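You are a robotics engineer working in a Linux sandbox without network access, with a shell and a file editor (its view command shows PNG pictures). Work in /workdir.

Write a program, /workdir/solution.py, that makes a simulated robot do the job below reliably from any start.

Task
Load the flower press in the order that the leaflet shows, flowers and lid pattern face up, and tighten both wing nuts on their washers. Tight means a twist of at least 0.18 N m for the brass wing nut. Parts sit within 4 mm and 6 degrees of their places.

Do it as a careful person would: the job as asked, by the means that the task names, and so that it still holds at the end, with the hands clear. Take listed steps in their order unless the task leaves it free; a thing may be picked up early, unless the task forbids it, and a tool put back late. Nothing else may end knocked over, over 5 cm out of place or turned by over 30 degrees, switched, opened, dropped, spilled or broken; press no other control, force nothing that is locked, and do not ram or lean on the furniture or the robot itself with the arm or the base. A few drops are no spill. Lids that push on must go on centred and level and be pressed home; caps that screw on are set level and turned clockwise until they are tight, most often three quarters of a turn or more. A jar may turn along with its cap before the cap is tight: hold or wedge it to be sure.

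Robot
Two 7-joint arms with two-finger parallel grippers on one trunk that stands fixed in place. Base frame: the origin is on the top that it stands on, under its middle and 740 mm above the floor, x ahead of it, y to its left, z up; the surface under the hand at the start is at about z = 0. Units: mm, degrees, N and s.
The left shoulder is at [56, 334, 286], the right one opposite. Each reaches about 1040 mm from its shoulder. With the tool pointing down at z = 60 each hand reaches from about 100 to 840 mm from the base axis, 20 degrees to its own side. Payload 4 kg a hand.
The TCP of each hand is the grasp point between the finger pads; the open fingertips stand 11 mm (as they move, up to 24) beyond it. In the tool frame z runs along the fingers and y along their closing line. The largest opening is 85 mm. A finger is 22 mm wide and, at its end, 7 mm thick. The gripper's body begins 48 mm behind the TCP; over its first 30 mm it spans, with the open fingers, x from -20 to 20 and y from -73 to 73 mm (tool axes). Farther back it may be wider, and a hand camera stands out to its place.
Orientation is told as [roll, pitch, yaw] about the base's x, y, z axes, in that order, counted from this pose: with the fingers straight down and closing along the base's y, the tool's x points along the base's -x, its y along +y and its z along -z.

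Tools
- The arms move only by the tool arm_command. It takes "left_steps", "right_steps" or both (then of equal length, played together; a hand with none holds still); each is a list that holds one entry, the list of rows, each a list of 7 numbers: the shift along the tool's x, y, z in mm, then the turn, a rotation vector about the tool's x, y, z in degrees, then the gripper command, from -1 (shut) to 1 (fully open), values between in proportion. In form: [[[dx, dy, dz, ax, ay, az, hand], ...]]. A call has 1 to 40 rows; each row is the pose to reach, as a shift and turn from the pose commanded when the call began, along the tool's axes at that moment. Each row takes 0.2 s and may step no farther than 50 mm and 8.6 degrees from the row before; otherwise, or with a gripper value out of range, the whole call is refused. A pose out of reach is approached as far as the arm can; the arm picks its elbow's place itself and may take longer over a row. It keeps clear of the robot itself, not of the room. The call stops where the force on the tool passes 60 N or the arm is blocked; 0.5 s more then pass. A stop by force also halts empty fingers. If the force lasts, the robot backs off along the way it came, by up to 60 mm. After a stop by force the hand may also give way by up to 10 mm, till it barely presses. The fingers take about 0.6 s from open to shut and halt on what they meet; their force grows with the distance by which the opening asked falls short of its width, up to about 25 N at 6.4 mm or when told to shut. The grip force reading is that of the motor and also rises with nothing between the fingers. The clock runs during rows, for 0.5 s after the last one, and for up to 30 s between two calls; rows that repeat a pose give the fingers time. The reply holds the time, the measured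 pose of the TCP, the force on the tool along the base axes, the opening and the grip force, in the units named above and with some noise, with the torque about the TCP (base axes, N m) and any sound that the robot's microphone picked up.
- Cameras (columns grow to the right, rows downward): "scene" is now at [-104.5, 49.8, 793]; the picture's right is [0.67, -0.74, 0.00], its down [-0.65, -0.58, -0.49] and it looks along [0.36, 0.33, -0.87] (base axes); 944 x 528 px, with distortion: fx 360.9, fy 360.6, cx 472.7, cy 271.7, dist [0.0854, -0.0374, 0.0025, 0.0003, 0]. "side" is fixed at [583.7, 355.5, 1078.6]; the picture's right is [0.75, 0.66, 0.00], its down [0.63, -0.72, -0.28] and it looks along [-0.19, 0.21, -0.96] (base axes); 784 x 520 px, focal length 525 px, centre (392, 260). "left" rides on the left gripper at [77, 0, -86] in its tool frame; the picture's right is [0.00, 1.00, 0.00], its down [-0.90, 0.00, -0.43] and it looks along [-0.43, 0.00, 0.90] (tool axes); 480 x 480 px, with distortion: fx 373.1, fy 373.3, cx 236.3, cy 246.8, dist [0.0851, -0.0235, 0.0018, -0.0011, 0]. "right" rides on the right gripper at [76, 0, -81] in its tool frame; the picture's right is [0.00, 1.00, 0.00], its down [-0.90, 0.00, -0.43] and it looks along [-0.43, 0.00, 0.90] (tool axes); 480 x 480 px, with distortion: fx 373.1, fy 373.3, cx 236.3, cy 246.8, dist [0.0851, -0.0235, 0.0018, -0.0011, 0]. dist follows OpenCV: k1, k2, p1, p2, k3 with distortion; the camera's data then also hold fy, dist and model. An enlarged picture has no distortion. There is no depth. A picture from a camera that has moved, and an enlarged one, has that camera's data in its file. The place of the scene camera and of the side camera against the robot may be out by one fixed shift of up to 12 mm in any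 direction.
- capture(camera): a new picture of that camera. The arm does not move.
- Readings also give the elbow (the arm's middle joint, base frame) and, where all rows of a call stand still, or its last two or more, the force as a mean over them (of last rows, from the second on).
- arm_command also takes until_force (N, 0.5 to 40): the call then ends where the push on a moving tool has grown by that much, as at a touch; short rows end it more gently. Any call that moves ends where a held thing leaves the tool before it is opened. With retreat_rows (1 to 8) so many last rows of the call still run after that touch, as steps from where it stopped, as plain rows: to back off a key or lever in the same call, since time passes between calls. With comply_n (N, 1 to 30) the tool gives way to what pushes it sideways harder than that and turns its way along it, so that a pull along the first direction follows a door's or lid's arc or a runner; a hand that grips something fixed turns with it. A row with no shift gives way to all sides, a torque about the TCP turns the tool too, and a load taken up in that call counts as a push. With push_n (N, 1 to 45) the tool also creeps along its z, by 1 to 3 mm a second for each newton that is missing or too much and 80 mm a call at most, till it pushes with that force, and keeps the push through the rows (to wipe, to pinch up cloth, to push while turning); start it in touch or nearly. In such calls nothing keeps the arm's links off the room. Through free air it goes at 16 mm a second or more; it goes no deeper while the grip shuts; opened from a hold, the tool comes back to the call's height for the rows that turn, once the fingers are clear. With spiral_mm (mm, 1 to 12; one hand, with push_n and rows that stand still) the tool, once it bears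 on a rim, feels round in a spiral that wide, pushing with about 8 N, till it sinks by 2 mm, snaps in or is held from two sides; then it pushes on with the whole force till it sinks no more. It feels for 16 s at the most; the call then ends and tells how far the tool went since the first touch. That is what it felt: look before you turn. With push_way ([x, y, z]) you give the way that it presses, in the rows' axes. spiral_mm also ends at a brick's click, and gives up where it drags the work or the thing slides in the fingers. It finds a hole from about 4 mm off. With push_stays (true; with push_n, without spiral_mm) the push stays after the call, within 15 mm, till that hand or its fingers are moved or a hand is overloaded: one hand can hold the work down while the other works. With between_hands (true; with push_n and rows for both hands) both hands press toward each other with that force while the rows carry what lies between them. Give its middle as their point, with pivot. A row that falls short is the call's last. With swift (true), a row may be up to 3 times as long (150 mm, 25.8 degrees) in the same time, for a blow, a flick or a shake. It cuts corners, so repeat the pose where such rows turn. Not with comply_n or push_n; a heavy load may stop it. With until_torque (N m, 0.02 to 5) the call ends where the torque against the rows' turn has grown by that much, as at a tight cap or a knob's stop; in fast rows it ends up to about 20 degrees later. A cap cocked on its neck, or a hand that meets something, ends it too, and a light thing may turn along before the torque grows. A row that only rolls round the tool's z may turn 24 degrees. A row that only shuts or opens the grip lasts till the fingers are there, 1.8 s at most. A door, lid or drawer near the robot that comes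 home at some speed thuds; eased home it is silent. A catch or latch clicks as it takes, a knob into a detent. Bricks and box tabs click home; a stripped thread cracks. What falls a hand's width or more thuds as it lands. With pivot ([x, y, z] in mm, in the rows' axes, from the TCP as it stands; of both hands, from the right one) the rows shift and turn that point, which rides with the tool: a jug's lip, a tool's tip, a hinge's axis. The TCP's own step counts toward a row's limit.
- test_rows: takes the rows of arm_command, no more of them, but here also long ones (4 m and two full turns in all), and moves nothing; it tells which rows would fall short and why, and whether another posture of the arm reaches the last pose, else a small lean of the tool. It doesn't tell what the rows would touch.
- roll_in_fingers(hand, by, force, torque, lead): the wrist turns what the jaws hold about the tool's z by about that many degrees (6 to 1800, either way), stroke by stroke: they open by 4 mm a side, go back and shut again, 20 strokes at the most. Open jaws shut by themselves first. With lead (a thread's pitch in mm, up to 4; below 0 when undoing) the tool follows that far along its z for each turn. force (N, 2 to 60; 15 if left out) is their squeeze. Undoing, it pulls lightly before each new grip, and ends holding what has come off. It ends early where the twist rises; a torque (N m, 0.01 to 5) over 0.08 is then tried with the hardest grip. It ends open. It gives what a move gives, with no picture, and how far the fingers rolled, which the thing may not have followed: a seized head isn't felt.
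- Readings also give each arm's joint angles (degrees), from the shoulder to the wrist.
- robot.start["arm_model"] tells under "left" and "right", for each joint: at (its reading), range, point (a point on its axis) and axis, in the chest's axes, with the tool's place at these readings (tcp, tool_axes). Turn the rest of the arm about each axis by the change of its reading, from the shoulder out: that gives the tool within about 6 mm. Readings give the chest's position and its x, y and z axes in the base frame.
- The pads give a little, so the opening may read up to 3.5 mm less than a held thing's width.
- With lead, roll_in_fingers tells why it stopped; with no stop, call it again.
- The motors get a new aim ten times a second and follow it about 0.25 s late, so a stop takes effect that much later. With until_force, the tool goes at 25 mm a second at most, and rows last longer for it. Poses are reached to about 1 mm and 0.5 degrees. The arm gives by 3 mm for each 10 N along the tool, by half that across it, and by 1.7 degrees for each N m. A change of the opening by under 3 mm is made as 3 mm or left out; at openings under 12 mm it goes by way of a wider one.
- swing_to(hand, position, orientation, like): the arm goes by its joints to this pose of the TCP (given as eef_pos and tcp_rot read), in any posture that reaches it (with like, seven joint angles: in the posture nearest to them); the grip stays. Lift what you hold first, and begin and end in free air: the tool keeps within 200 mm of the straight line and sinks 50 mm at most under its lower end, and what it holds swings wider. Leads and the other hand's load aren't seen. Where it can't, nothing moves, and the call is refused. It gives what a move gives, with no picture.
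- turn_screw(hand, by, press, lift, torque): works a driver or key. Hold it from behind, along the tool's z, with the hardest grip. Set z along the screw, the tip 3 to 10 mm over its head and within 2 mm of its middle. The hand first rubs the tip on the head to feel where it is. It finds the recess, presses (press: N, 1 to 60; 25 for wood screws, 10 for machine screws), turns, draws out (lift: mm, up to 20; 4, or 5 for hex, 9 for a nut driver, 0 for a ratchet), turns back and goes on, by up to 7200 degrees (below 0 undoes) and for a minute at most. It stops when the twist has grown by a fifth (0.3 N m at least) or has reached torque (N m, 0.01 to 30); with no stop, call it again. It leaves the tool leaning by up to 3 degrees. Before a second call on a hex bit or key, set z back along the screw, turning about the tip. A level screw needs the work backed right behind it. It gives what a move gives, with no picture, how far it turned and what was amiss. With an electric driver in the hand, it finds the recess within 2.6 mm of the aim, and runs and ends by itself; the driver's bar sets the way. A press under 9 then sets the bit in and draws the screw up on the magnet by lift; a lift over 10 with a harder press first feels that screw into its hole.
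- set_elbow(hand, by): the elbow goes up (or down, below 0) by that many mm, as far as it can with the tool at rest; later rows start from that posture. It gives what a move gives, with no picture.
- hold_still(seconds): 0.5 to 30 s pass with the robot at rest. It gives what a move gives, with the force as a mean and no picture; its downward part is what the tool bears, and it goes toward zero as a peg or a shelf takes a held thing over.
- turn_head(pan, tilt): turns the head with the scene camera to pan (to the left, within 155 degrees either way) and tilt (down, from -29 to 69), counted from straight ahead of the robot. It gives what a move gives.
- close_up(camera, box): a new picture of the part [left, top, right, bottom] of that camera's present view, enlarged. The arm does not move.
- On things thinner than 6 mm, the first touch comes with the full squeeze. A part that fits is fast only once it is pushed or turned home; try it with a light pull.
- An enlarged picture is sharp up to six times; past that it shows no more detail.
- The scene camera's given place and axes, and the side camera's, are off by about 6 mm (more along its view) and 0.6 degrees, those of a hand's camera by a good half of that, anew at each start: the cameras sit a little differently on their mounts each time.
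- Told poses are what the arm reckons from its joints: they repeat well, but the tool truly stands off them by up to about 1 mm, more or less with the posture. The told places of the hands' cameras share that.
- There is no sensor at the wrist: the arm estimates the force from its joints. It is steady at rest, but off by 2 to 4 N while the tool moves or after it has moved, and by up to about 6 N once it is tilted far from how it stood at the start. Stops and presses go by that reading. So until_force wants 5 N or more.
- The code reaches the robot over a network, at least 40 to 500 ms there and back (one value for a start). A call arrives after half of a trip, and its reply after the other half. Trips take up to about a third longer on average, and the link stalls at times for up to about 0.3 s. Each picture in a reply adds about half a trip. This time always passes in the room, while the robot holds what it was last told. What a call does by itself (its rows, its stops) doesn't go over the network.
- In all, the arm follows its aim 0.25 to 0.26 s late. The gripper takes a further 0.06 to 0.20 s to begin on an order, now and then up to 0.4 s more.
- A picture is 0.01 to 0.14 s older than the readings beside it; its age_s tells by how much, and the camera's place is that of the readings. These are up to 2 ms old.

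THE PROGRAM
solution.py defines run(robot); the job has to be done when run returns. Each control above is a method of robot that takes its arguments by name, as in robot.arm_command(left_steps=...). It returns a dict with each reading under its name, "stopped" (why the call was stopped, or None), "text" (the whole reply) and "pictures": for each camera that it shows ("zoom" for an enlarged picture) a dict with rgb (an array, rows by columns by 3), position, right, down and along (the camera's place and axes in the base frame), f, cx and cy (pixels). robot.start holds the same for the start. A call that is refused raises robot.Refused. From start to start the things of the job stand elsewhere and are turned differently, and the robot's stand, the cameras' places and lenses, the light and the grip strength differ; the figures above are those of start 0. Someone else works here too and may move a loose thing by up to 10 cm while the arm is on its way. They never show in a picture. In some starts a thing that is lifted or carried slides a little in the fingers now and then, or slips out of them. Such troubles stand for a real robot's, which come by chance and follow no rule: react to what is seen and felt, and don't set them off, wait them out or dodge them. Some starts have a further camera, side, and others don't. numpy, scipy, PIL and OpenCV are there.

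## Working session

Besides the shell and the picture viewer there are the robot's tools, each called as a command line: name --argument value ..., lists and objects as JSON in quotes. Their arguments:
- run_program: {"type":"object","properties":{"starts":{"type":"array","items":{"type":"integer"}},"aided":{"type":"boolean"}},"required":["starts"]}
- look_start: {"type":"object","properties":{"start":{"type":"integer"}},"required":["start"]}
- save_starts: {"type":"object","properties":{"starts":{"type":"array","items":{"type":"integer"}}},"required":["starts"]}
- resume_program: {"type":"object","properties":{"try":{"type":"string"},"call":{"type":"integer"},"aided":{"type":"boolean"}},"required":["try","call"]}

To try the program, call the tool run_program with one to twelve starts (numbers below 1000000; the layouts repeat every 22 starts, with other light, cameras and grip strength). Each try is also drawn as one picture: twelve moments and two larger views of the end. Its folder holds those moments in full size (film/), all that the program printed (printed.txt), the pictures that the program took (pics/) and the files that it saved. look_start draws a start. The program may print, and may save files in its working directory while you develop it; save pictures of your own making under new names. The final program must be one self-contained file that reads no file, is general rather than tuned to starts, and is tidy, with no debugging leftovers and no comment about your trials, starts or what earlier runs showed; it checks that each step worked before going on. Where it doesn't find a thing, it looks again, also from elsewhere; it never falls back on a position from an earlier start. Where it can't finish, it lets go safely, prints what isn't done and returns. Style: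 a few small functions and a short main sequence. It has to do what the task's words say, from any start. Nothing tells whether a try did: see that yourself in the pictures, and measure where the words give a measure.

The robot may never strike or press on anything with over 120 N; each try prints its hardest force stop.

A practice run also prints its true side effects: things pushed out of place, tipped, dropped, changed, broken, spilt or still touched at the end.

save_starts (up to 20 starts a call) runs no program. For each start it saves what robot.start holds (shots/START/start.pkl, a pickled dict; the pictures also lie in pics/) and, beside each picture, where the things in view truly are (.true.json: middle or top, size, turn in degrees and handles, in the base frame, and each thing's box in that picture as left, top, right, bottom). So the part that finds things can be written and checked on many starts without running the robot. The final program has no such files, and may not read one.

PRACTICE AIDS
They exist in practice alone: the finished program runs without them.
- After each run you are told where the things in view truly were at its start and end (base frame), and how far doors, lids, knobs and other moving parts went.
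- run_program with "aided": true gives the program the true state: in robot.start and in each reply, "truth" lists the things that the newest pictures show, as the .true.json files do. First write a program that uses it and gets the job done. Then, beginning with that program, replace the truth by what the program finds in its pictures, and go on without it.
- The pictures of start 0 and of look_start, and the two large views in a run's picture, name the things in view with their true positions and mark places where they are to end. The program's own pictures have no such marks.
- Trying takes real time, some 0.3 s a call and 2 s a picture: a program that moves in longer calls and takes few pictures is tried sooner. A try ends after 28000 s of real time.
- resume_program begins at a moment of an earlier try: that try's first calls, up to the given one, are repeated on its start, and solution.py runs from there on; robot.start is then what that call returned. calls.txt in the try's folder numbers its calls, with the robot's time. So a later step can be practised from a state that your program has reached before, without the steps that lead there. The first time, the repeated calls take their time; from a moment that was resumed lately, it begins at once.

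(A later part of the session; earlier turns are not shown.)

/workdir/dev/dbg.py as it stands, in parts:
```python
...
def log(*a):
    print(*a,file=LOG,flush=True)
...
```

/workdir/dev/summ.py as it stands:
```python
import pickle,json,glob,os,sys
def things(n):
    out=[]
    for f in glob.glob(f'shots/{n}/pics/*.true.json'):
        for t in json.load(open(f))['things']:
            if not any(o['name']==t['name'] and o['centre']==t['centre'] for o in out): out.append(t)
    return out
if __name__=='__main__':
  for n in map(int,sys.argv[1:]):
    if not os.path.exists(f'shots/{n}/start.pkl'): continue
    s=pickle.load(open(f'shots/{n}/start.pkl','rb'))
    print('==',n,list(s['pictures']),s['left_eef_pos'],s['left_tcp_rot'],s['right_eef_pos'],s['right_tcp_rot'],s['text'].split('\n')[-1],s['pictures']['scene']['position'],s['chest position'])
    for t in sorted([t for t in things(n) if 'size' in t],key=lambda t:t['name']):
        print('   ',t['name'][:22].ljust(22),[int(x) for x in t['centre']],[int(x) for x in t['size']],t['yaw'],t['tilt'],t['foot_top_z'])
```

```bash
cd /workdir && cat src/h_nuts.py src/z_main.py dev/dbg.py dev/inj.py dev/x6.py dev/mk.py
```

```text
# Standing a wing nut up and setting it on its bolt

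def settled(bench, view, nut):
    """The nut's pose slid along the line of sight until it rests on the surface that it is nearest to."""
    low = nut.at(NUT_CORNERS)[:, 2].min()
    drop = min((level - low for level in (0, DECK, bench.press.place[2] + bench.top)), key=abs)
    return Pose(view.slid(nut.place, nut.place[2] + drop), nut.axes) if abs(drop) < 3 else nut


def measure_nut(bench, nut):
    """The loose nut near this pose, seen from where the hand is."""
    close = close_look(bench, nut.at(NUT_MIDDLE), 32)
    seen = nut_in(close, nut.at(NUT_MIDDLE), 12, nut)
    log('nut', ps(seen))
    if seen.support < 0.8:
        save(close, 'nutbad', guess=_pl(nut))
    expect(seen.support > 0.6, 'the nut is not where it was')
    return settled(bench, close, seen if seen.axes[:, 0] @ nut.axes[:, 0] > 0 else seen.turned(UP * 180))


def close_in(bench, nut, grip_for):
    """Hover a little way behind the grip for a nut, and measure the nut until both agree."""
    for _ in range(3):
        grip = grip_for(nut)
        expect(bench.hand.ease(grip) > -3, 'the nut is out of reach as it lies')
        bench.hand.travel(grip @ Pose([0, 0, -50]))
        nut = measure_nut(bench, nut)
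        change = grip.inverse() @ grip_for(nut)
        if norm(change.place) < 6 and norm(turn_of(change.axes)) < 8:
            return nut
        expect(norm(turn_of(change.axes)) < 30, 'the nut does not lie as it did')
    raise Trouble('the nut does not keep still')


def top_grip(nut, twist):
    """The grip from above, turned by this much from the line of the wings; also the width and the depth that it takes."""
    corners, axes = nut.at(NUT_CORNERS), attitude(nut.yaw + 90 + twist)
    across = corners @ axes[:, 1]
    middle = (corners[across < across.min() + 1].mean(0) + corners[across > across.max() - 1].mean(0)) / 2
    tips = max(corners[:, 2].min() + 0.5, middle[2] - 8)
    return Pose([*middle[:2], tips + finger_length(np.ptp(across))], axes), np.ptp(across), middle[2] - tips


def best_twist(bench, nut, twists):
    """The twist whose grip clears the press and has not failed before, as near to the line of the wings as may be."""
    def worth(twist):
        grip, width, _ = top_grip(nut, twist)
        links = grip.at(block([-20, 0, 20], np.linspace(-1, 1, 13) * (width / 2 + 42), [0]))
        room = min(bench.clearance(links), 5) if nut.place[2] < bench.top - 5 else 5
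        return 10 * room - 20 * bench.missed_with(grip) + bench.merit(grip) - abs(wrap(twist, 180)) / 20

    return max(twists, key=worth)


def take_from_above(bench, nut, twists):
    twist = best_twist(bench, nut, twists)
    log('twist', twist)
    bench.hand.grip(top_grip(nut, twist)[1] + 10)
    nut = close_in(bench, nut, lambda nut: top_grip(nut, twist)[0])
    grip, width, depth = top_grip(nut, twist)
    bench.pinch(nut, NUT_CORNERS, grip, width, depth - 1)


def leaning_grip(nut):
    """The grip on a lying nut's wing tips from which the hand can stand it up."""
    corner = Pose(nut.at(UP * 14.5), attitude(bearing(nut.axes[:, 2]), 50)).lifted_to(nut.at(NUT_CORNERS)[:, 2].min() + 1)
    return corner @ Pose([11, 0, -finger_length(SPAN)])


def over_lid(bench, end, axes):
    """The tool's pose with these axes that holds the nut just over the middle of the lid, a little towards one end."""
    nut = Pose([0, 0, 0], axes) @ bench.held
    fingertips = block([-11, 11], [0], [finger_length(bench.hand.gap)]) @ axes.T
    low = np.vstack([nut.at(NUT_CORNERS), fingertips])[:, 2].min()
    return Pose(bench.press.at([15 * end, 0, bench.top + 0.6 - low]) - nut.at(NUT_MIDDLE) * [1, 1, 0], axes)


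def set_down(bench, pose):
    """Lower the held nut to the lid, let it go and draw back; tell how it was laid and how it lies."""
    hand = bench.hand
    hand.travel(pose + UP * 20)
    hand.feel(hand.trimmed(pose), 6)
    say(hand, 'set down')
    expect(bench.holds(), 'the nut has slipped out of the fingers')
    laid = hand.now @ bench.held
    bench.release(SPAN + 11)
    hand.move(hand.aim @ Pose([0, 0, -45]), step=15)
    return laid, measure_nut(bench, laid)


def lay_on_lid(bench, end, nut):
    """Bring a nut to the lid: upright, or lying with its wings level and to a side from which the hand can lean in."""
    def worth(pose):
        laid = pose @ bench.held
        grips = [leaning_grip(Pose(laid.place, spin(play) @ laid.axes)) for play in (-20, 20) if laid.tilt > 45]
        return min(bench.merit(grip) for grip in grips + [pose]) + sum(bench.hand.ease(grip) for grip in grips) / 100

    for _ in range(4):
        take_from_above(bench, nut, range(0, 360, 30))
        bench.find_press()
        held = Pose([0, 0, 0], attitude(0)) @ bench.held
        lean = np.clip(held.tilt - 92, 0, 30) * -np.sign(held.axes[0, 2]) if bench.hand.gap > SPAN - 2 else 0
        laid, nut = set_down(bench, max((over_lid(bench, end, attitude(yaw, lean)) for yaw in range(0, 360, 10)), key=worth))
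        if nut.tilt < 15 or nut.tilt < 104 and nut.axes[:, 2] @ laid.axes[:, 2] > 0.93:
            return nut
    raise Trouble('the nut does not lie as it is laid')


def stand_up(bench, end, nut):
    """Take a nut that lies on the lid with the hand leaning one way, and set it down with the hand leaning the other."""
    nut = close_in(bench, nut, leaning_grip)
    bench.pinch(nut, NUT_CORNERS, leaning_grip(nut), SPAN, 2.5)
    check_part(bench, NUT)
    yaw, lean, _ = angles_of(bench.hand.aim.axes)
    lean = max(lean - (bench.hand.aim @ bench.held).tilt + 10, -40)
    poses = (over_lid(bench, end, attitude(yaw + k, lean)) for k in sorted(range(-180, 180, 15), key=abs))
    _, nut = set_down(bench, max(poses, key=bench.merit))
    expect(nut.tilt < 15, 'the nut did not stay upright')
    return nut


def fit_nut(bench, end):
    """Find a wing nut, get it upright and set it on a bolt."""
    if bench.left_at is not None and nut_on(bench, end):
        return
    nut, _ = find_part(bench, brass_spots, nut_in, NUT_MIDDLE, 36)
    nut = lay_on_lid(bench, end, nut)
    take_from_above(bench, stand_up(bench, end, nut) if nut.tilt > 45 else nut, (0, 180))
    check_part(bench, NUT)
    expect((bench.hand.aim @ bench.held).tilt < 15, 'the nut did not stay upright')
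    bench.bolts_bare = False
    put_on_bolt(bench, end, NUT, LEAD_IN - 0.4)
    expect(nut_on(bench, end), 'the nut does not stand on the bolt')


def nut_on(bench, end):
    """The nut that stands on this bolt, or None."""
    view = bench.find_press()
    guess = bench.bolt(end, BOLT_TOP - LEAD_IN - 3)
    nut = nut_in(bench.hand.enlarge(view, guess.at(NUT_MIDDLE), 28), guess.at(NUT_MIDDLE), 6)
    log('NUT ON?', ps(nut), nut.place - guess.place)
    return nut if nut.support > 0.6 and nut.tilt < 8 and nut.gap_to(guess) < 3 and nut.place[2] < BOLT_TOP - 2 else None


# Tightening

PUSH, TIGHT, LEAST_TIGHT = 40.0, 0.40, 0.27


def on_wings(nut, turned=0.0, depth=-1.5, lean=(0, 0, 0)):
    """The tool's pose with the wings between the fingertips, which are aimed this far under the top of the hub."""
    hub = Pose(nut.place + UP * (HUB_HEIGHT - depth), turn(lean) @ attitude(nut.yaw - turned))
    return hub @ Pose([0, 0, -finger_length(4)])


def reach_over(bench, end):
    """Measure the nut on a bolt from close by, and bring the open fingers round it with half a turn to go."""
    hand, nut = bench.hand, nut_on(bench, end)
    expect(nut, 'there is no nut on the bolt')
    flip = max((0, 180), key=lambda flip: min(hand.ease(on_wings(nut, flip + turned)) for turned in range(0, 181, 15)))
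    nut = nut.turned(UP * flip)
    hand.grip(SPAN + 11)
    hand.travel(on_wings(nut) + UP * 45)
    nut = refine([close_look(bench, nut.at(NUT_MIDDLE), 26)], NUT, nut, (2, 2, 2, 2, 2, 4), 2.5, 0.25)
    log('over', ps(nut))
    expect(nut.support > 0.6, 'the nut is not where it was')
    nut = Pose(nut.place, spin(nut.yaw))
    hand.sink(on_wings(nut))
    return nut


def shut_on_wings(hand):
    hand.grip(0)
    expect(2 < hand.gap < 6, 'the fingers have not shut on the wings')


def let_go_of_wings(hand, nut, turned):
    """Take the weight off before opening, and open wide before rising."""
    hand.move(on_wings(nut, turned, 1), step=6)
    hand.grip(SPAN + 11)


def swing_back(hand, nut):
    """Go back by half a turn with the fingers open; tell the nut's pose one stroke further down."""
    nut, turned = nut + UP * -PITCH / 2, wrap(nut.yaw - angles_of(hand.aim.axes)[0] - 90) + 90
    hand.play([on_wings(nut, angle) for angle in (*np.linspace(turned, 0, 9), 0)])
    return nut


def free_stroke(hand, nut):
    """Half a turn of a nut that runs freely, under a light push that keeps the press still."""
    shut_on_wings(hand)
    hand.play([on_wings(nut, turned, 5.5) for turned in (0, *np.linspace(0, 180, 9), 180)])
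    say(hand, 'free')
    let_go_of_wings(hand, nut, 180)


def follow_press(bench):
    """Look past the fingers at the lid; tell by how much the press has turned since it was last seen."""
    lid = bench.press + UP * bench.top
    seen = refine([bench.hand.look()], BOARD, lid, (3, 3, 0, 0, 0, 4), 6, 0.8)
    log('   lid', round(wrap(seen.yaw - lid.yaw), 1), round(seen.support, 2), round(seen.seen, 2))
    if seen.support < 0.9:
        return 0.0
    bench.press = seen + UP * -bench.top
    return abs(wrap(seen.yaw - lid.yaw))


def firm_stroke(bench, end, nut, twists):
    """Up to half a turn in small steps, noting the twist; tell whether the nut is tight.

    The hand bears down hard and leans towards the far end of the press, so that the table's friction holds it."""
    hand, give, lean = bench.hand, np.zeros(3), bench.press.axes[:, 1] * -3 * end
    follow_press(bench)
    shut_on_wings(hand)
    try:
        for turned in [0] * 5 + list(range(10, 181, 10)):
            give += (hand.force - UP * PUSH) / [3, 3, 4] * (0.3 if turned else 1)
            expect(not hand.move(on_wings(nut, turned, 0, lean) + give, step=4), 'the hand was stopped on the nut')
            twists += [hand.torque[2]] if turned else []
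            log('  firm', turned, hand.force, hand.torque[2], give, hand.gap, round(wrap(angles_of(hand.now.axes)[0] - nut.yaw + turned), 1))
            if np.mean(twists[-3:]) > TIGHT:
                return True
            if turned and turned % 20 == 0 and follow_press(bench) > 4:
                expect(np.mean(twists[-3:]) > LEAST_TIGHT, 'the press turns along before the nut is tight')
                return True
        return False
    finally:
        hand.move(on_wings(nut, turned - 10, 0, lean) + give)
        let_go_of_wings(hand, nut, turned - 10)


def tighten_nut(bench, end):
    """Run a nut down its bolt and tighten it on its washer."""
    hand, twists = bench.hand, [0.0, 0.0]
    nut = reach_over(bench, end)
    seat = bench.press.place[2] + bench.top + WASHER_THICKNESS
    while min(nut.place[2], BOLT_TOP - LEAD_IN) > seat + 1.7 * PITCH:
        free_stroke(hand, nut)
        follow_press(bench)
        nut = swing_back(hand, nut)
    ck(bench, f'rundown{end}')
    for _ in range(7):
        if firm_stroke(bench, end, nut, twists):
            nut = nut_on(bench, end)
            expect(nut and nut.place[2] < seat + 2, 'the nut does not sit down on its washer')
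            return print(f'A wing nut is tight at {np.mean(twists[-3:]):.2f} N m.')
        nut = swing_back(hand, nut)
    raise Trouble('the nut does not get tight')


# The job

def achieve(bench, step, tries=9):
    """Try a step until it works, letting go safely whenever it does not; tell whether it has."""
    bench.left_at, bench.misses = None, []
    for _ in range(tries):
        try:
            step()
            return True
        except (Trouble, bench.hand.robot.Refused) as trouble:
            print(f'Trying again: {trouble}.')
            log('TROUBLE', trouble, bench.hand.reply['time'], bench.hand.reply['stopped'])
            with contextlib.suppress(Trouble, bench.hand.robot.Refused):
                bench.recover()
    return False


def steps_of_job(bench):
    steps = [('find the press', bench.calibrate)]
    steps += [(f'load layer {k + 1} ({kind})', partial(load_layer, bench, kind)) for k, kind in enumerate(LEAFLET_ORDER)]
    steps += [(f'fit the {name} washer', partial(fit_washer, bench, end)) for name, end in ENDS]
    for name, end in ENDS:
        steps += [(f'set on the {name} wing nut', partial(fit_nut, bench, end)),
                  (f'tighten the {name} wing nut', partial(tighten_nut, bench, end))]
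    return steps


def run(robot):
    side = 'left' if robot.start['pictures']['scene']['along'][1] > 0 else 'right'
    bench = Bench(Hand(robot, side))
    steps = steps_of_job(bench)
    while steps and achieve(bench, steps[0][1]):
        log('DONE', steps[0][0], bench.hand.reply['time'])
        steps.pop(0)
        ck(bench, f'left{len(steps)}')
    bench.hand.move(bench.hand.aim.lifted_to(max(bench.hand.aim.place[2], 220)))
    print('Not done: ' + '; '.join(step[0] for step in steps) if steps else 'The press is loaded and both wing nuts are tight.')


import pickle as _pk
np.set_printoptions(precision=2,suppress=True,linewidth=200)
_N=[0]
def save(view,name,**extra):
    _N[0]+=1
    d={k:v for k,v in view.__dict__.items() if k not in('colour','clear')}
    d.update(tool=(view.tool.place,view.tool.axes),told=(view.told.place,view.told.axes),**extra)
    _pk.dump(d,open(f'v{_N[0]:03d}_{name}.pkl','wb'))
LOG=open('log.txt','w')
def log(*a):
    print(*a,file=LOG,flush=True)
def ps(p): return f'{p.place} ypr{angles_of(p.axes@DOWNWARD)} s{p.support:.2f}/{p.seen:.2f}'
def say(h,tag):
    log(f"{h.reply['time']:.0f}s",tag,h.now.place,angles_of(h.now.axes).round(1),'err',h.now.place-h.aim.place,'gap',h.gap,'F',h.force,'T',h.torque,'q',h.joints.round().astype(int),(h.reply["stopped"] or "")[:100],"OOR"*("out of reach" in h.reply["text"]))
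def _pl(p): return None if p is None else [p.place.tolist(),np.asarray(p.axes).tolist()]
def _up(p): return None if p is None else Pose(p[0],np.array(p[1]))
def ck(b,name):
    h=b.hand
    d=dict(side=h.side,shoulder=h.shoulder.tolist(),mount=h.mount.tolist(),camera=_pl(h.camera),aim=_pl(h.aim),aim_gap=h.aim_gap,time=h.reply['time'],bench={})
    for k,v in b.__dict__.items():
        if isinstance(v,Pose): d['bench'][k]=('P',_pl(v))
        elif isinstance(v,set): d['bench'][k]=('V',v)
        elif isinstance(v,np.ndarray): d['bench'][k]=('A',v.tolist())
        elif isinstance(v,(int,float,str,type(None))): d['bench'][k]=('V',float(v) if isinstance(v,float) else v)
    h.note(h.robot.hold_still(seconds=0.5))
    d['time']=h.reply['time']
    open(f'ck_{name}.txt','w').write(repr(d))
def resume(robot,d):
    h=Hand.__new__(Hand);h.robot=robot;h.side=d['side'];h.sign=1 if h.side=='left' else -1
    h.shoulder=np.array(d['shoulder']);h.mount=np.array(d['mount']);h.camera=_up(d['camera'])
    h.note(robot.hold_still(seconds=0.5));h.aim=_up(d['aim']) or h.now;h.aim_gap=d['aim_gap']
    b=Bench(h)
    for k,(t,v) in d['bench'].items(): setattr(b,k,_up(v) if t=='P' else np.array(v) if t=='A' else v)
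    return b
import zlib
class Inj:
    """dev only: lets the held thing fall at a random row of the carry"""
    def __init__(s,robot):
        s.r=robot; s.count=None; s.rng=np.random.default_rng(zlib.crc32(robot.start['pictures']['scene']['rgb'].tobytes())+SEED)
    def __getattr__(s,k): return getattr(s.r,k)
    def arm_command(s,**kw):
        key=[k for k in kw if k.endswith('_steps')][0]; rows=kw[key][0]; side=key.split('_')[0]
        if s.count is not None and rows[0][6]==-1 and s.bench.holds() and len(rows)>4 and 'until_force' not in kw:
            if s.count<len(rows)-2:
                k=s.count; s.count=None; op=min((s.bench.hand.gap+22)/42.5-1,1)
                rows=rows[:k]+[r[:6]+[op] for r in rows[k:k+2]]
                s.r.arm_command(**{key:[rows]})
                s.r.hold_still(seconds=0.5)
                rep=dict(s.r.arm_command(**{key:[[[0,0,0,0,0,0,-1]]]}))
                rep['stopped']='injected: the held thing left the tool'
                log('INJECT',k,rep[side+'_eef_pos'])
                return rep
            s.count-=len(rows)-2
        return s.r.arm_command(**kw)
SEED=0
import zlib
class Inj:
    """dev only: lets the held thing fall at a random row of the carry"""
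    def __init__(s,robot):
        s.r=robot; s.count=None; s.rng=np.random.default_rng(zlib.crc32(robot.start['pictures']['scene']['rgb'].tobytes())+SEED)
    def __getattr__(s,k): return getattr(s.r,k)
    def arm_command(s,**kw):
        key=[k for k in kw if k.endswith('_steps')][0]; rows=kw[key][0]; side=key.split('_')[0]
        if s.count is not None and rows[0][6]==-1 and s.bench.holds() and len(rows)>4 and 'until_force' not in kw:
            if s.count<len(rows)-2:
                k=s.count; s.count=None; op=min((s.bench.hand.gap+22)/42.5-1,1)
                rows=rows[:k]+[r[:6]+[op] for r in rows[k:k+2]]
                s.r.arm_command(**{key:[rows]})
                s.r.hold_still(seconds=0.5)
                rep=dict(s.r.arm_command(**{key:[[[0,0,0,0,0,0,-1]]]}))
                rep['stopped']='injected: the held thing left the tool'
                log('INJECT',k,rep[side+'_eef_pos'])
                return rep
            s.count-=len(rows)-2
        return s.r.arm_command(**kw)
SEED=0
def run(robot):
    robot=Inj(robot)
    side = 'left' if robot.start['pictures']['scene']['along'][1] > 0 else 'right'
    bench = robot.bench = Bench(Hand(robot, side))
    steps = steps_of_job(bench)
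    while len(steps)>6:
        robot.count=int(robot.rng.integers(2,32)) if len(steps)<15 else None
        if not achieve(bench, steps[0][1], 6): break
        log('DONE', steps[0][0], bench.hand.reply['time'])
        steps.pop(0)
        ck(bench, f'left{len(steps)}')
    bench.look_at(bench.press.place,380)
import sys,glob
src=''.join(open(f).read() for f in sorted(glob.glob('/workdir/src/*.py')))+open('/workdir/dev/dbg.py').read()
if len(sys.argv)>2:
    txt=open(f'/workdir/runs/{sys.argv[2]}/ck_{sys.argv[3]}.txt').read()
    src+='STATE='+txt+'\n'
    import numpy as np
    t=eval(txt)['time']
    calls=[l.split() for l in open(f'/workdir/runs/{sys.argv[2]}/calls.txt') if l[0].isdigit()]
    c=[l for l in calls if l[3]=='hold_still' and abs(float(l[1])-t)<0.6]
    print('resume at',c)
if sys.argv[1]!='-': src+=open(f'/workdir/dev/{sys.argv[1]}.py').read()
open('/workdir/solution.py','w').write(src)
```

```bash
cd /workdir && ls runs | tail -12; for s in 13 19; do echo == $s; grep -n -B6 -A3 -E "gripped.*gap 0\.[0-9] |gripped.*gap [01]\." runs/034_start$s/log.txt | cut -c1-230; done
```

```text
032_start9
033_start12
033_start13
033_start14
033_start17
033_start18
033_start9
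034_start12
034_start13
034_start19
034_start20
034_start9
== 13
80-201s down [402.1 606.9  44.6] [-136.6    0.     0.9] err [-0.13  0.76  0.3 ] gap 54.0 F [-1.4 -0.5  0. ] T [-0.11 -0.18  0.38] q [-33  39  10 107 -13  35   8]  
81-bolts [402.68 606.49   0.15] ypr[43.59  0.    0.  ] s0.00/0.00 [np.float64(0.82), np.float64(0.87)] 146.18
82-ON? card card
83-DONE load layer 3 (card) 206.3
84-layer fern [640.19 581.82  15.99] ypr[ 5.79 -0.28 -0.29] s0.95/1.00 fern (0, 180, 0)
85-216s at grip [640.1 581.9  32.6] [-174.3   -0.1   -0.2] err [-0.73  0.13 -0.04] gap 68.0 F [-1.3 -1.2  1.9] T [ 0.01 -0.12  0.33] q [-22  59   3  61  -3  60  19]  
86:217s gripped [643.  580.9  39. ] [-174.1    0.4    0.2] err [ 2.17 -0.87  6.36] gap 0.0 F [-1.1 -2.2  8.2] T [-0.06 -0.02  0.08] q [-22  59   3  61  -3  60  19]  
87-TROUBLE the part has slipped out of the fingers 218.7 stopped in row 4 (left hand): the held thing left the tool; the commanded pose is now the measured one
88-fallen [ 162.93 -171.17   18.17] ypr[-37.62  -2.36   1.13] s0.00/0.00 2
89-cramp -11.7 1
--
173-TROUBLE the part has slipped out of the fingers 456.2 injected: the held thing left the tool
174-fallen [  18.58 -133.33   18.58] ypr[104.53   3.28  -2.74] s0.00/0.00 3
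175-cramp -5.0 0
176-layer lid [507.24 521.51  16.48] ypr[148.09   2.83  -2.05] s0.96/1.00 lid (0, 180, 0)
177-477s touched [506.7 521.3  31.2] [-32.2  -2.6   1.8] err [0. 0. 0.] gap 68.8 F [-1.  -2.   1.7] T [0.19 0.09 0.1 ] q [ -21   43    4  102   -8   33 -117] stopped in row 7 (left hand): the force on the tool changed by as much a
178-478s at grip [506.5 521.3  31.3] [-32.2  -2.6   1.9] err [-0.2  0.  -0.5] gap 68.8 F [-1.2 -1.9  0.9] T [0.21 0.07 0.1 ] q [ -21   43    4  102   -8   33 -117]  
179:480s gripped [509.2 523.1  40.1] [-32.2  -3.1   2.4] err [2.5 1.8 8.3] gap 0.0 F [-1.7 -0.7 15.3] T [ 0.02 -0.08  0.02] q [ -21   42    4  102   -8   34 -117]  
180-TROUBLE the part has slipped out of the fingers 481.3 stopped in row 4 (left hand): the held thing left the tool; the commanded pose is now the measured one
181-fallen [  12.82 -135.02   16.64] ypr[107.22   3.57  -0.64] s0.00/0.00 3
182-cramp -5.8 1
== 19
80-186s down [421.3 490.9  44.7] [-13.4   2.   -0.4] err [-0.32 -0.15  0.39] gap 54.0 F [-0.1 -0.6 -0.8] T [ 0.3  -0.19  0.07] q [  -4   38   28  115  -28   36 -116]  
81-bolts [421.56 490.19  -0.07] ypr[166.5   0.    0. ] s0.00/0.00 [np.float64(0.92), np.float64(0.84)] 145.97
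82-ON? card card
83-DONE load layer 3 (card) 195.7
84-layer fern [635.73 573.61  16.38] ypr[177.19   0.55  -0.59] s0.92/1.00 fern (0, 0, 0)
85-205s at grip [636.1 574.2  32.8] [177.3   0.1   0.2] err [-0.38  0.53 -0.33] gap 68.0 F [-1.8 -0.3  0.6] T [ 0.27 -0.25  0.14] q [-28  59 -11  63  10  59  20]  
86:207s gripped [639.1 572.4  38.8] [177.2   0.4  -0.1] err [ 2.62 -1.27  5.67] gap 0.0 F [-0.5 -2.9  6.2] T [ 0.17 -0.13  0.09] q [-28  58 -11  63  10  59  20]  
87-TROUBLE the part has slipped out of the fingers 208.1 stopped in row 3 (left hand): the held thing left the tool; the commanded pose is now the measured one
88-fallen [-187.02 -138.37   17.37] ypr[-169.58   -1.21    0.64] s0.00/0.00 3
89-cramp -11.7 1
```

```bash
cd /workdir && python dev/summ.py 13 2>/dev/null | head -30; ls shots | tr '\n' ' '
```

```text
== 13 ['scene', 'right', 'left', 'side'] [68.7, 805.6, 301.9] [0.0, 0.0, 0.0] [370.4, 65.7, 312.3] [0.1, 0.1, 0.0] head pan, tilt: [56.7, 52.9] [-113.4   71.   803.9] [-0.2, -0.1, 285.9]
    blue daisy blotter     [173, 513, 14] [176, 54, 3] -177.0 0 [12.0, 15.0]
    brass wing nut         [475, 491, 6] [34, 13, 18] -55.0 95 [-2.0, 13.0]
    brass wing nut         [517, 559, 6] [34, 13, 18] 90.0 95 [-2.0, 13.0]
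    corrugated card layer  [632, 664, 14] [176, 54, 4] -174.0 0 [12.0, 17.0]
    corrugated card layer  [168, 595, 14] [176, 54, 4] -177.0 0 [12.0, 17.0]
    corrugated card layer  [649, 499, 14] [176, 54, 4] -174.0 0 [12.0, 17.0]
    corrugated card layer  [178, 430, 14] [176, 54, 4] -177.0 0 [12.0, 17.0]
    cream fern blotter     [641, 582, 14] [176, 54, 3] -174.0 0 [12.0, 15.0]
    flower press base      [403, 606, 33] [176, 54, 65] 44.0 0 [0.0, 65.0]
    flower press leaflet   [401, 232, 133] [420, 193, 265] -178.0 0 [0.0, 265.0]
    pink viola blotter     [163, 678, 14] [176, 54, 3] -177.0 0 [12.0, 15.0]
    steel washer           [466, 397, 16] [20, 19, 2] -176.0 0 [15.0, 17.0]
    steel washer           [416, 394, 16] [20, 19, 2] -176.0 0 [15.0, 17.0]
    white tray             [580, -35, 12] [200, 150, 24] 0.0 0 [0.0, 24.0]
    wooden press lid       [657, 416, 17] [176, 54, 10] -174.0 0 [12.0, 22.0]
0 1 10 11 12 125 13 14 17 18 19 2 20 21 22 23 24 25 26 27 28 29 3 30 31 32 33 34 35 36 38 39 4 5 53 6 60 7 8 81 82 9 
```

```bash
cd /workdir && grep -h -A3 -E "^layer (daisy|fern|viola) \[[^]]* [0-6]\.[0-9]+ *\]" runs/03[34]_start*/log.txt | grep -E "^layer|touched|gripped" | cut -c1-150 | head -60; ls runs/034_start13 runs/034_start13/pics | head -40
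```

```text
layer viola [466.54 627.74   3.4 ] ypr[98.75  0.05 -0.15] s1.00/1.00 viola (30, 180, 0)
460s touched [469.3 609.8  39.3] [-81.3  29.9  -0.5] err [0. 0. 0.] gap 71.6 F [-1.5 -0.2  4.6] T [-0.13  0.15 -0.33] q [  -5   46   17  106   36   31
layer viola [466.47 627.77   3.32] ypr[98.78 -0.11 -0.05] s1.00/1.00 viola (0, 180, 20)
477s touched [463.3 647.7  34.1] [-81.3   0.1   0.3] err [0. 0. 0.] gap 71.6 F [-1.  -0.7  4.3] T [-0.27  0.03  0.01] q [-35  46   6  92  -7  42 -55] 
runs/034_start13:
calls.txt
ck_left10.txt
ck_left11.txt
ck_left12.txt
ck_left13.txt
ck_left14.txt
ck_left6.txt
ck_left7.txt
ck_left8.txt
ck_left9.txt
film
film.png
log.txt
pics
printed.txt
solution.py
v001_fallen.pkl
v002_fallen.pkl
v003_fallen.pkl
v004_fallen.pkl
v005_layerbad.pkl
v006_fallen.pkl
v007_fallen.pkl
v008_layerbad.pkl
v009_fallen.pkl
v010_fallen.pkl

runs/034_start13/pics:
000_left.json
000_left.png
000_right.json
000_right.png
000_scene.json
000_scene.png
000_side.json
000_side.png
002_left.json
002_left.png
005_left.json
```

View /workdir/start0/pics/000_side.png

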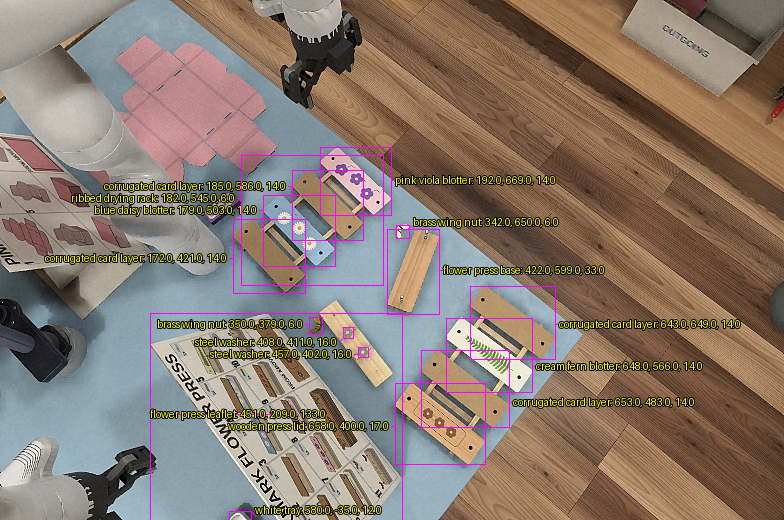

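```bash
cd /workdir && for f in runs/03[234]_start*/log.txt; do awk -v f=$f '/^fallen/{fl=1} /^layer /{L=$0; isf=fl; fl=0} /gripped/{ if(isf){ split(L,a,"s[01]\\."); match($0,/gap [0-9.]+/); g=substr($0,RSTART,RLENGTH); match($0,/err \[[^]]*\]/); e=substr($0,RSTART,RLENGTH); print substr(f,6,11), substr(L,7,72), g, e}; isf=0}' $f; done | sed 's/  */ /g' | sort -k2,2 | cut -c1-140
```

```text
033_start12 card [361.27 595.17 27.58] ypr[ 7.87 -15.55 -0.03] s0.97/1.00 card (1 gap 53.9 err [-0.55 -0.21 0.07]
033_start12 card [466.3 614.41 27.79] ypr[ 7.89 15.2 0.05] s0.96/1.00 card (0, 1 gap 53.9 err [ 0.65 -0.67 -0.35]
033_start13 card [391.57 620.37 20.16] ypr[167.65 0.25 0.01] s0.94/1.00 card (- gap 54.0 err [ 0.02 -0.14 1.32]
033_start14 card [443.15 527.74 24.38] ypr[99.64 8.76 0.98] s0.98/1.00 card (-6, gap 54.0 err [0.07 0.1 0.35]
033_start17 card [435.07 515.61 35.44] ypr[153.05 -0.62 -0.08] s0.91/1.00 card (0 gap 54.0 err [-0.41 -0.48 0.96]
033_start17 card [444.88 503.73 19.93] ypr[172.05 -0. 0.11] s0.93/1.00 card (- gap 54.0 err [-0.06 -0. 1.77]
033_start18 card [419.17 493.38 42.8 ] ypr[49.24 -0.43 0.17] s0.94/1.00 card (0, 1 gap 53.9 err [-0.02 -0.03 1.44]
033_start18 card [509.24 482.15 20.47] ypr[48.53 3.09 22.54] s0.99/0.87 card (0, 1 gap 54.5 err [ 0.17 -0.31 -0.18]
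033_start9/ card [ 539.25 -507.93 22.22] ypr[165.87 6.21 3.49] s0.98/1.00 card gap 54.1 err [ 0.02 0.31 -0.4 ]
033_start9/ card [ 564.47 -544.75 19.12] ypr[144.67 9.79 1.04] s0.99/1.00 card gap 54.1 err [ 0.12 -0.41 0.65]
033_start9/ card [ 581.76 -562.77 19.78] ypr[102.27 0.01 -0. ] s1.00/1.00 card gap 54.1 err [0.1 0.76 1.38]
034_start12 card [235.42 585.33 16.37] ypr[0.34 0.11 0.04] s0.98/1.00 card (12, 0, gap 53.9 err [ 0.27 -0. 0.39]
034_start12 card [576.02 645.37 16.07] ypr[ 1.32 -7.69 -0.32] s0.98/1.00 card (0, 1 gap 53.9 err [0.13 0.55 0.46]
034_start12 card [636.45 495.82 16.47] ypr[-0.1 -0.23 -0.29] s0.98/1.00 card (0, 1 gap 53.9 err [ 0.74 -0.23 -0.1 ]
034_start13 card [300.52 539.22 11.55] ypr[138.59 -3.66 3.37] s0.95/1.00 card (0 gap 54.0 err [ 0.75 0.23 -0.23]
034_start13 card [373.84 659.34 27. ] ypr[133.64 14.28 0.23] s0.95/1.00 card (0 gap 54.0 err [ 0.63 0.18 -0.27]
034_start13 card [611.25 661.91 16.91] ypr[-178.84 0.41 0.1 ] s0.95/1.00 card gap 54.0 err [-0.23 0.79 0.43]
034_start19 card [316.52 549.75 23.82] ypr[ 30.19 4.17 -28.45] s0.99/1.00 card (0 gap 54.0 err [0.08 0.06 0.48]
034_start19 card [568.72 607.59 19.33] ypr[78.86 1.69 -0.84] s0.96/1.00 card (0, 1 gap 54.0 err [-0.7 0.41 1.17]
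034_start20 card [209.66 551.32 16.53] ypr[ 2.56 0.09 -0.19] s0.99/1.00 card (12, gap 54.0 err [-1.21 -0.72 -0.34]
034_start20 card [393.5 520.61 24.66] ypr[ 30.24 -12.93 -0.1 ] s0.94/1.00 card (- gap 54.0 err [0.08 0.47 0.3 ]
034_start20 card [398.07 520.85 38.27] ypr[ 28.76 -21.95 0.3 ] s0.92/1.00 card (- gap 54.0 err [ 1.09 -0.37 2.25]
034_start20 card [400.31 522.22 39.15] ypr[ 29.43 -22.55 0.22] s0.90/1.00 card (- gap 54.0 err [ 1.99 -0.83 2.14]
034_start9/ card [ 521.81 -471.86 12.56] ypr[ 3.74 4.98 -6.58] s0.91/1.00 card (0 gap 54.1 err [ 1.02 -0.24 -0.23]
034_start9/ card [ 548.68 -732.47 16.31] ypr[54.68 7.4 1.42] s0.98/1.00 card (0 gap 54.1 err [0.27 0.4 1.55]
034_start9/ card [ 552.22 -542.35 28.54] ypr[ 55.46 -5.37 -21.27] s0.74/1.00 card gap 0.0 err [ 1.04 -0.28 0.1 ]
034_start9/ card [ 552.49 -543.1 18.89] ypr[ 53.16 -2.08 -21.41] s0.72/1.00 card gap 53.0 err [ 0.17 0.25 -0.24]
034_start9/ card [ 553.18 -536.27 18.37] ypr[ 52.42 4.83 -18.47] s0.78/1.00 card gap 54.1 err [ 0.25 0.28 -0.49]
034_start9/ card [ 583.66 -485.69 15.98] ypr[ 8.97 -6.01 -6.49] s0.98/1.00 card (0 gap 54.1 err [-0.13 -0.67 1.08]
033_start13 daisy [375.16 645.9 14.33] ypr[ 43.65 -0.02 -24.83] s0.96/0.87 daisy gap 0.0 err [ 0.69 0.07 -0.07]
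033_start13 daisy [389.22 632.69 16.62] ypr[ 43.54 -0.18 -30.31] s0.95/1.00 daisy gap 0.0 err [0.25 2.19 6.21]
034_start12 daisy [398.22 611.01 23.3 ] ypr[60.5 -0.08 -0.01] s1.00/1.00 daisy (0, gap 53.9 err [ 0.19 -0.14 0.94]
034_start13 daisy [283.52 575.81 47.11] ypr[155.37 17.62 0.03] s0.98/1.00 daisy gap 54.0 err [-0.4 0.55 -0.26]
034_start19 daisy [243.06 489.3 20.06] ypr[18.87 -2.69 -1.27] s0.94/1.00 daisy (-1 gap 54.0 err [-0.17 0.59 -0.28]
034_start9/ daisy [ 575.23 -563.64 23.34] ypr[90.91 -0.01 -0.04] s1.00/1.00 daisy gap 54.1 err [ 0.38 -0.47 1.16]
033_start12 fern [395.06 603.66 30.99] ypr[155.44 -0.24 0.1 ] s1.00/1.00 fern (0 gap 53.9 err [-0.51 0.03 0.65]
033_start12 fern [451.26 626.63 27.44] ypr[171.88 -14.41 3.84] s1.00/1.00 fern (0 gap 53.9 err [0.11 0.78 0.76]
033_start14 fern [423.52 505.46 30.94] ypr[118.35 -0.11 -0.01] s1.00/1.00 fern (0 gap 54.0 err [0.34 0.09 1.06]
034_start13 fern [640.41 594.67 16.38] ypr[ 6. -0.05 0.22] s0.94/0.87 fern (0, 1 gap 54.0 err [ 0.05 -0.03 0.39]
034_start19 fern [417.65 490.73 31.71] ypr[140.27 -0.43 -0.1 ] s0.93/1.00 fern (0 gap 54.0 err [-0.34 -0.55 0.72]
034_start19 fern [636.06 580.64 16.25] ypr[-3.07 -0.15 0.58] s0.93/0.88 fern (0, 1 gap 54.0 err [0.26 0.15 0.04]
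034_start20 fern [490.09 528.01 26.82] ypr[18.34 13.95 -2.94] s1.00/1.00 fern (0, 1 gap 54.0 err [0.71 0.48 0.04]
034_start9/ fern [ 579.08 -562.45 31.01] ypr[91.19 -0.21 0.13] s1.00/1.00 fern (0 gap 54.1 err [0.11 0.23 0.93]
034_start9/ fern [ 585.98 -564.26 30.71] ypr[92.58 -0.22 -0.03] s1.00/1.00 fern (0 gap 54.1 err [ 0.31 -0.17 1.13]
033_start14 lid [422.1 523.07 48.67] ypr[120.89 15.64 8.63] s0.98/1.00 lid (0, gap 54.0 err [ 0.34 -0.08 0.61]
033_start17 lid [418.03 556.45 40.11] ypr[111.54 19.94 0.15] s0.96/1.00 lid (0, gap 54.0 err [ 0.37 -0.29 0.13]
034_start13 lid [504.92 517.61 16.95] ypr[150.79 3.03 -2.2 ] s0.95/0.87 lid (0, gap 54.0 err [-0.34 -0.21 0.31]
034_start13 lid [507.24 521.51 16.48] ypr[148.09 2.83 -2.05] s0.96/1.00 lid (0, gap 0.0 err [2.5 1.8 8.3]
034_start20 lid [430.1 540.82 52.58] ypr[120.36 -0.32 0.07] s0.99/1.00 lid (0, gap 54.0 err [ 0.16 -0.96 1.19]
033_start14 viola [400.4 531.67 32.98] ypr[100.63 13.8 1.94] s1.00/1.00 viola gap 54.0 err [0.19 0.21 0.07]
033_start17 viola [438.66 513.03 38.72] ypr[160.13 -0.43 0.35] s1.00/1.00 viola gap 54.0 err [ 0.1 -0.65 0.21]
033_start18 viola [419.02 526.13 39.27] ypr[123.66 -0.42 0.2 ] s0.98/1.00 viola gap 53.9 err [ 0.18 -0.7 0.41]
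034_start12 viola [431.24 604.72 38.39] ypr[138.2 -0.06 0.07] s1.00/1.00 viola gap 53.9 err [ 0.15 -0.06 0.75]
034_start19 viola [178.29 656.87 15.81] ypr[ 5.26 0.39 -0.12] s0.94/1.00 viola (6, gap 54.0 err [ 0.45 -1.09 0.4 ]
034_start20 viola [405.04 522.78 36.9 ] ypr[ 57.26 -19.7 -9.78] s0.99/1.00 viola gap 54.0 err [ 0.32 -0.57 -0.09]
034_start9/ viola [ 577.82 -564.77 38.23] ypr[85.06 -0.14 -0.17] s1.00/1.00 viola gap 54.1 err [ 0.6 -0.17 0.79]
```

```bash
cd /workdir && python - <<'E'
import re,glob,numpy as np
rows=[]
for f in sorted(glob.glob('runs/0[23]*_start*/log.txt')):
    L=open(f).read().split('\n'); lay=None; at=None
    for l in L:
        m=re.match(r'layer (\w+) \[([^]]*)\].*\((-?\d+), (\d+)',l)
        if m: lay=(m[1],float(m[2].split()[2]),int(m[3]))
        m=re.match(r'\d+s at grip \[([^]]*)\]',l)
        if m: at=float(m[1].split()[2])
        m=re.match(r'\d+s gripped .*err \[([^]]*)\] gap ([\d.]+)',l)
        if m and lay and at:
            if lay[0] in('daisy','fern','viola') and 13<lay[1]<18 and lay[2]==0: rows.append((at,lay[1],float(m[2]),float(m[1].split()[2]),f[5:16]))
            lay=None
rows.sort(reverse=True)
print(len(rows))
for r in rows[:14]: print(r)
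E
cat dev/x5.py | head -70
```

```text
15
(32.8, 16.38, 0.0, 5.67, '034_start19')
(32.6, 16.38, 54.0, 0.39, '034_start13')
(32.6, 15.99, 0.0, 6.36, '034_start13')
(32.4, 16.25, 54.0, 0.04, '034_start19')
(32.2, 15.4, 54.1, 1.55, '034_start9/')
(32.1, 16.62, 0.0, 6.21, '033_start13')
(31.7, 15.3, 54.0, 0.43, '033_start14')
(31.6, 15.52, 54.1, 0.61, '033_start9/')
(31.6, 15.25, 54.0, 0.44, '033_start17')
(31.4, 15.33, 54.0, 0.88, '034_start20')
(31.3, 15.87, 53.9, 0.31, '033_start12')
(31.2, 15.74, 53.9, 0.97, '033_start18')
(31.0, 15.23, 53.9, 0.28, '034_start12')
(30.8, 14.33, 0.0, -0.07, '033_start13')
def run(robot):
    bench=resume(robot,STATE);hand=bench.hand
    hand.grip(32)
    washer = bench.survey(lambda view: loose_washer(bench, view), bench.press.place)
    hand.travel(rim_grip(washer, 0) @ Pose([0, 0, -50]))
    seen = washer_in(close_look(bench, washer.place, 22), washer.place, 10)
    washer = Pose(seen.place, washer.axes)
    bench.pinch(washer, WASHER_CORNERS, rim_grip(washer, 0), WASHER_WIDTH, 2.8)
    spot=np.array([530.,470,0]);axes=hand.aim.axes
    hand.travel(Pose([*spot[:2],25.5],axes));bench.release(32)
    for depth,seq,lean,dx in ((-2,(22,19,16),45,0),(-2,(22,19,16),58,0),(-2,(22,19,16),58,1),(-4,(15,),58,0.5),(-2,'r4',45,0),(-4,(22,19,16),20,-1.5),(-6,(22,19,16),3,6)):
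        axes=attitude(90,lean)
        at=lambda p,z:Pose([p[0],p[1]+dx,z],axes)@Pose([(11 if lean>5 else 0),0,-finger_length(20)])
        hand.travel(at(spot,0)@Pose([0,0,-50]))
        w=locate(hand.enlarge(hand.look(),spot,30),WASHER,[Pose(spot)],20,0.4,(2,2,0,0,0,0));spot=w.place*[1,1,0]
        log('w',depth,seq,lean,dx,round(w.support,2))
        if w.support<0.6: break
        hand.move(at(spot,20));hand.move(hand.trimmed(at(spot,depth)),step=4,rest=2)
        S=lambda t:log(t,f"z{hand.now.place[2]:.1f} g{hand.gap} G{hand.reply['left_gripper_force']} F{hand.force[2]}")
        S('at')
        if seq[0]=='r':
            hand.grip(24)
            hand.note(robot.roll_in_fingers(hand='left',by=-10,force=float(seq[1:]),lead=-1));log(hand.reply['text'][:400].replace('\n',' ').split('time')[0]);S('rolled')
            hand.aim=hand.now;hand.aim_gap=max(hand.gap-1.0,0)
        else:
            for g in seq: hand.grip(g);S(f'shut{g}')
        hand.move(hand.aim+UP*20,step=7);S('up')
        v=hand.enlarge(hand.look(),spot+UP*10,30)
        w=locate(v,WASHER,[Pose(spot)],4,0.4,(2,2,0,0,0,0));log('on table',round(w.support,2))
        hand.move(hand.aim+UP*-17,step=6)
        bench.release(32)
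    hand.move(hand.aim+UP*100)
```

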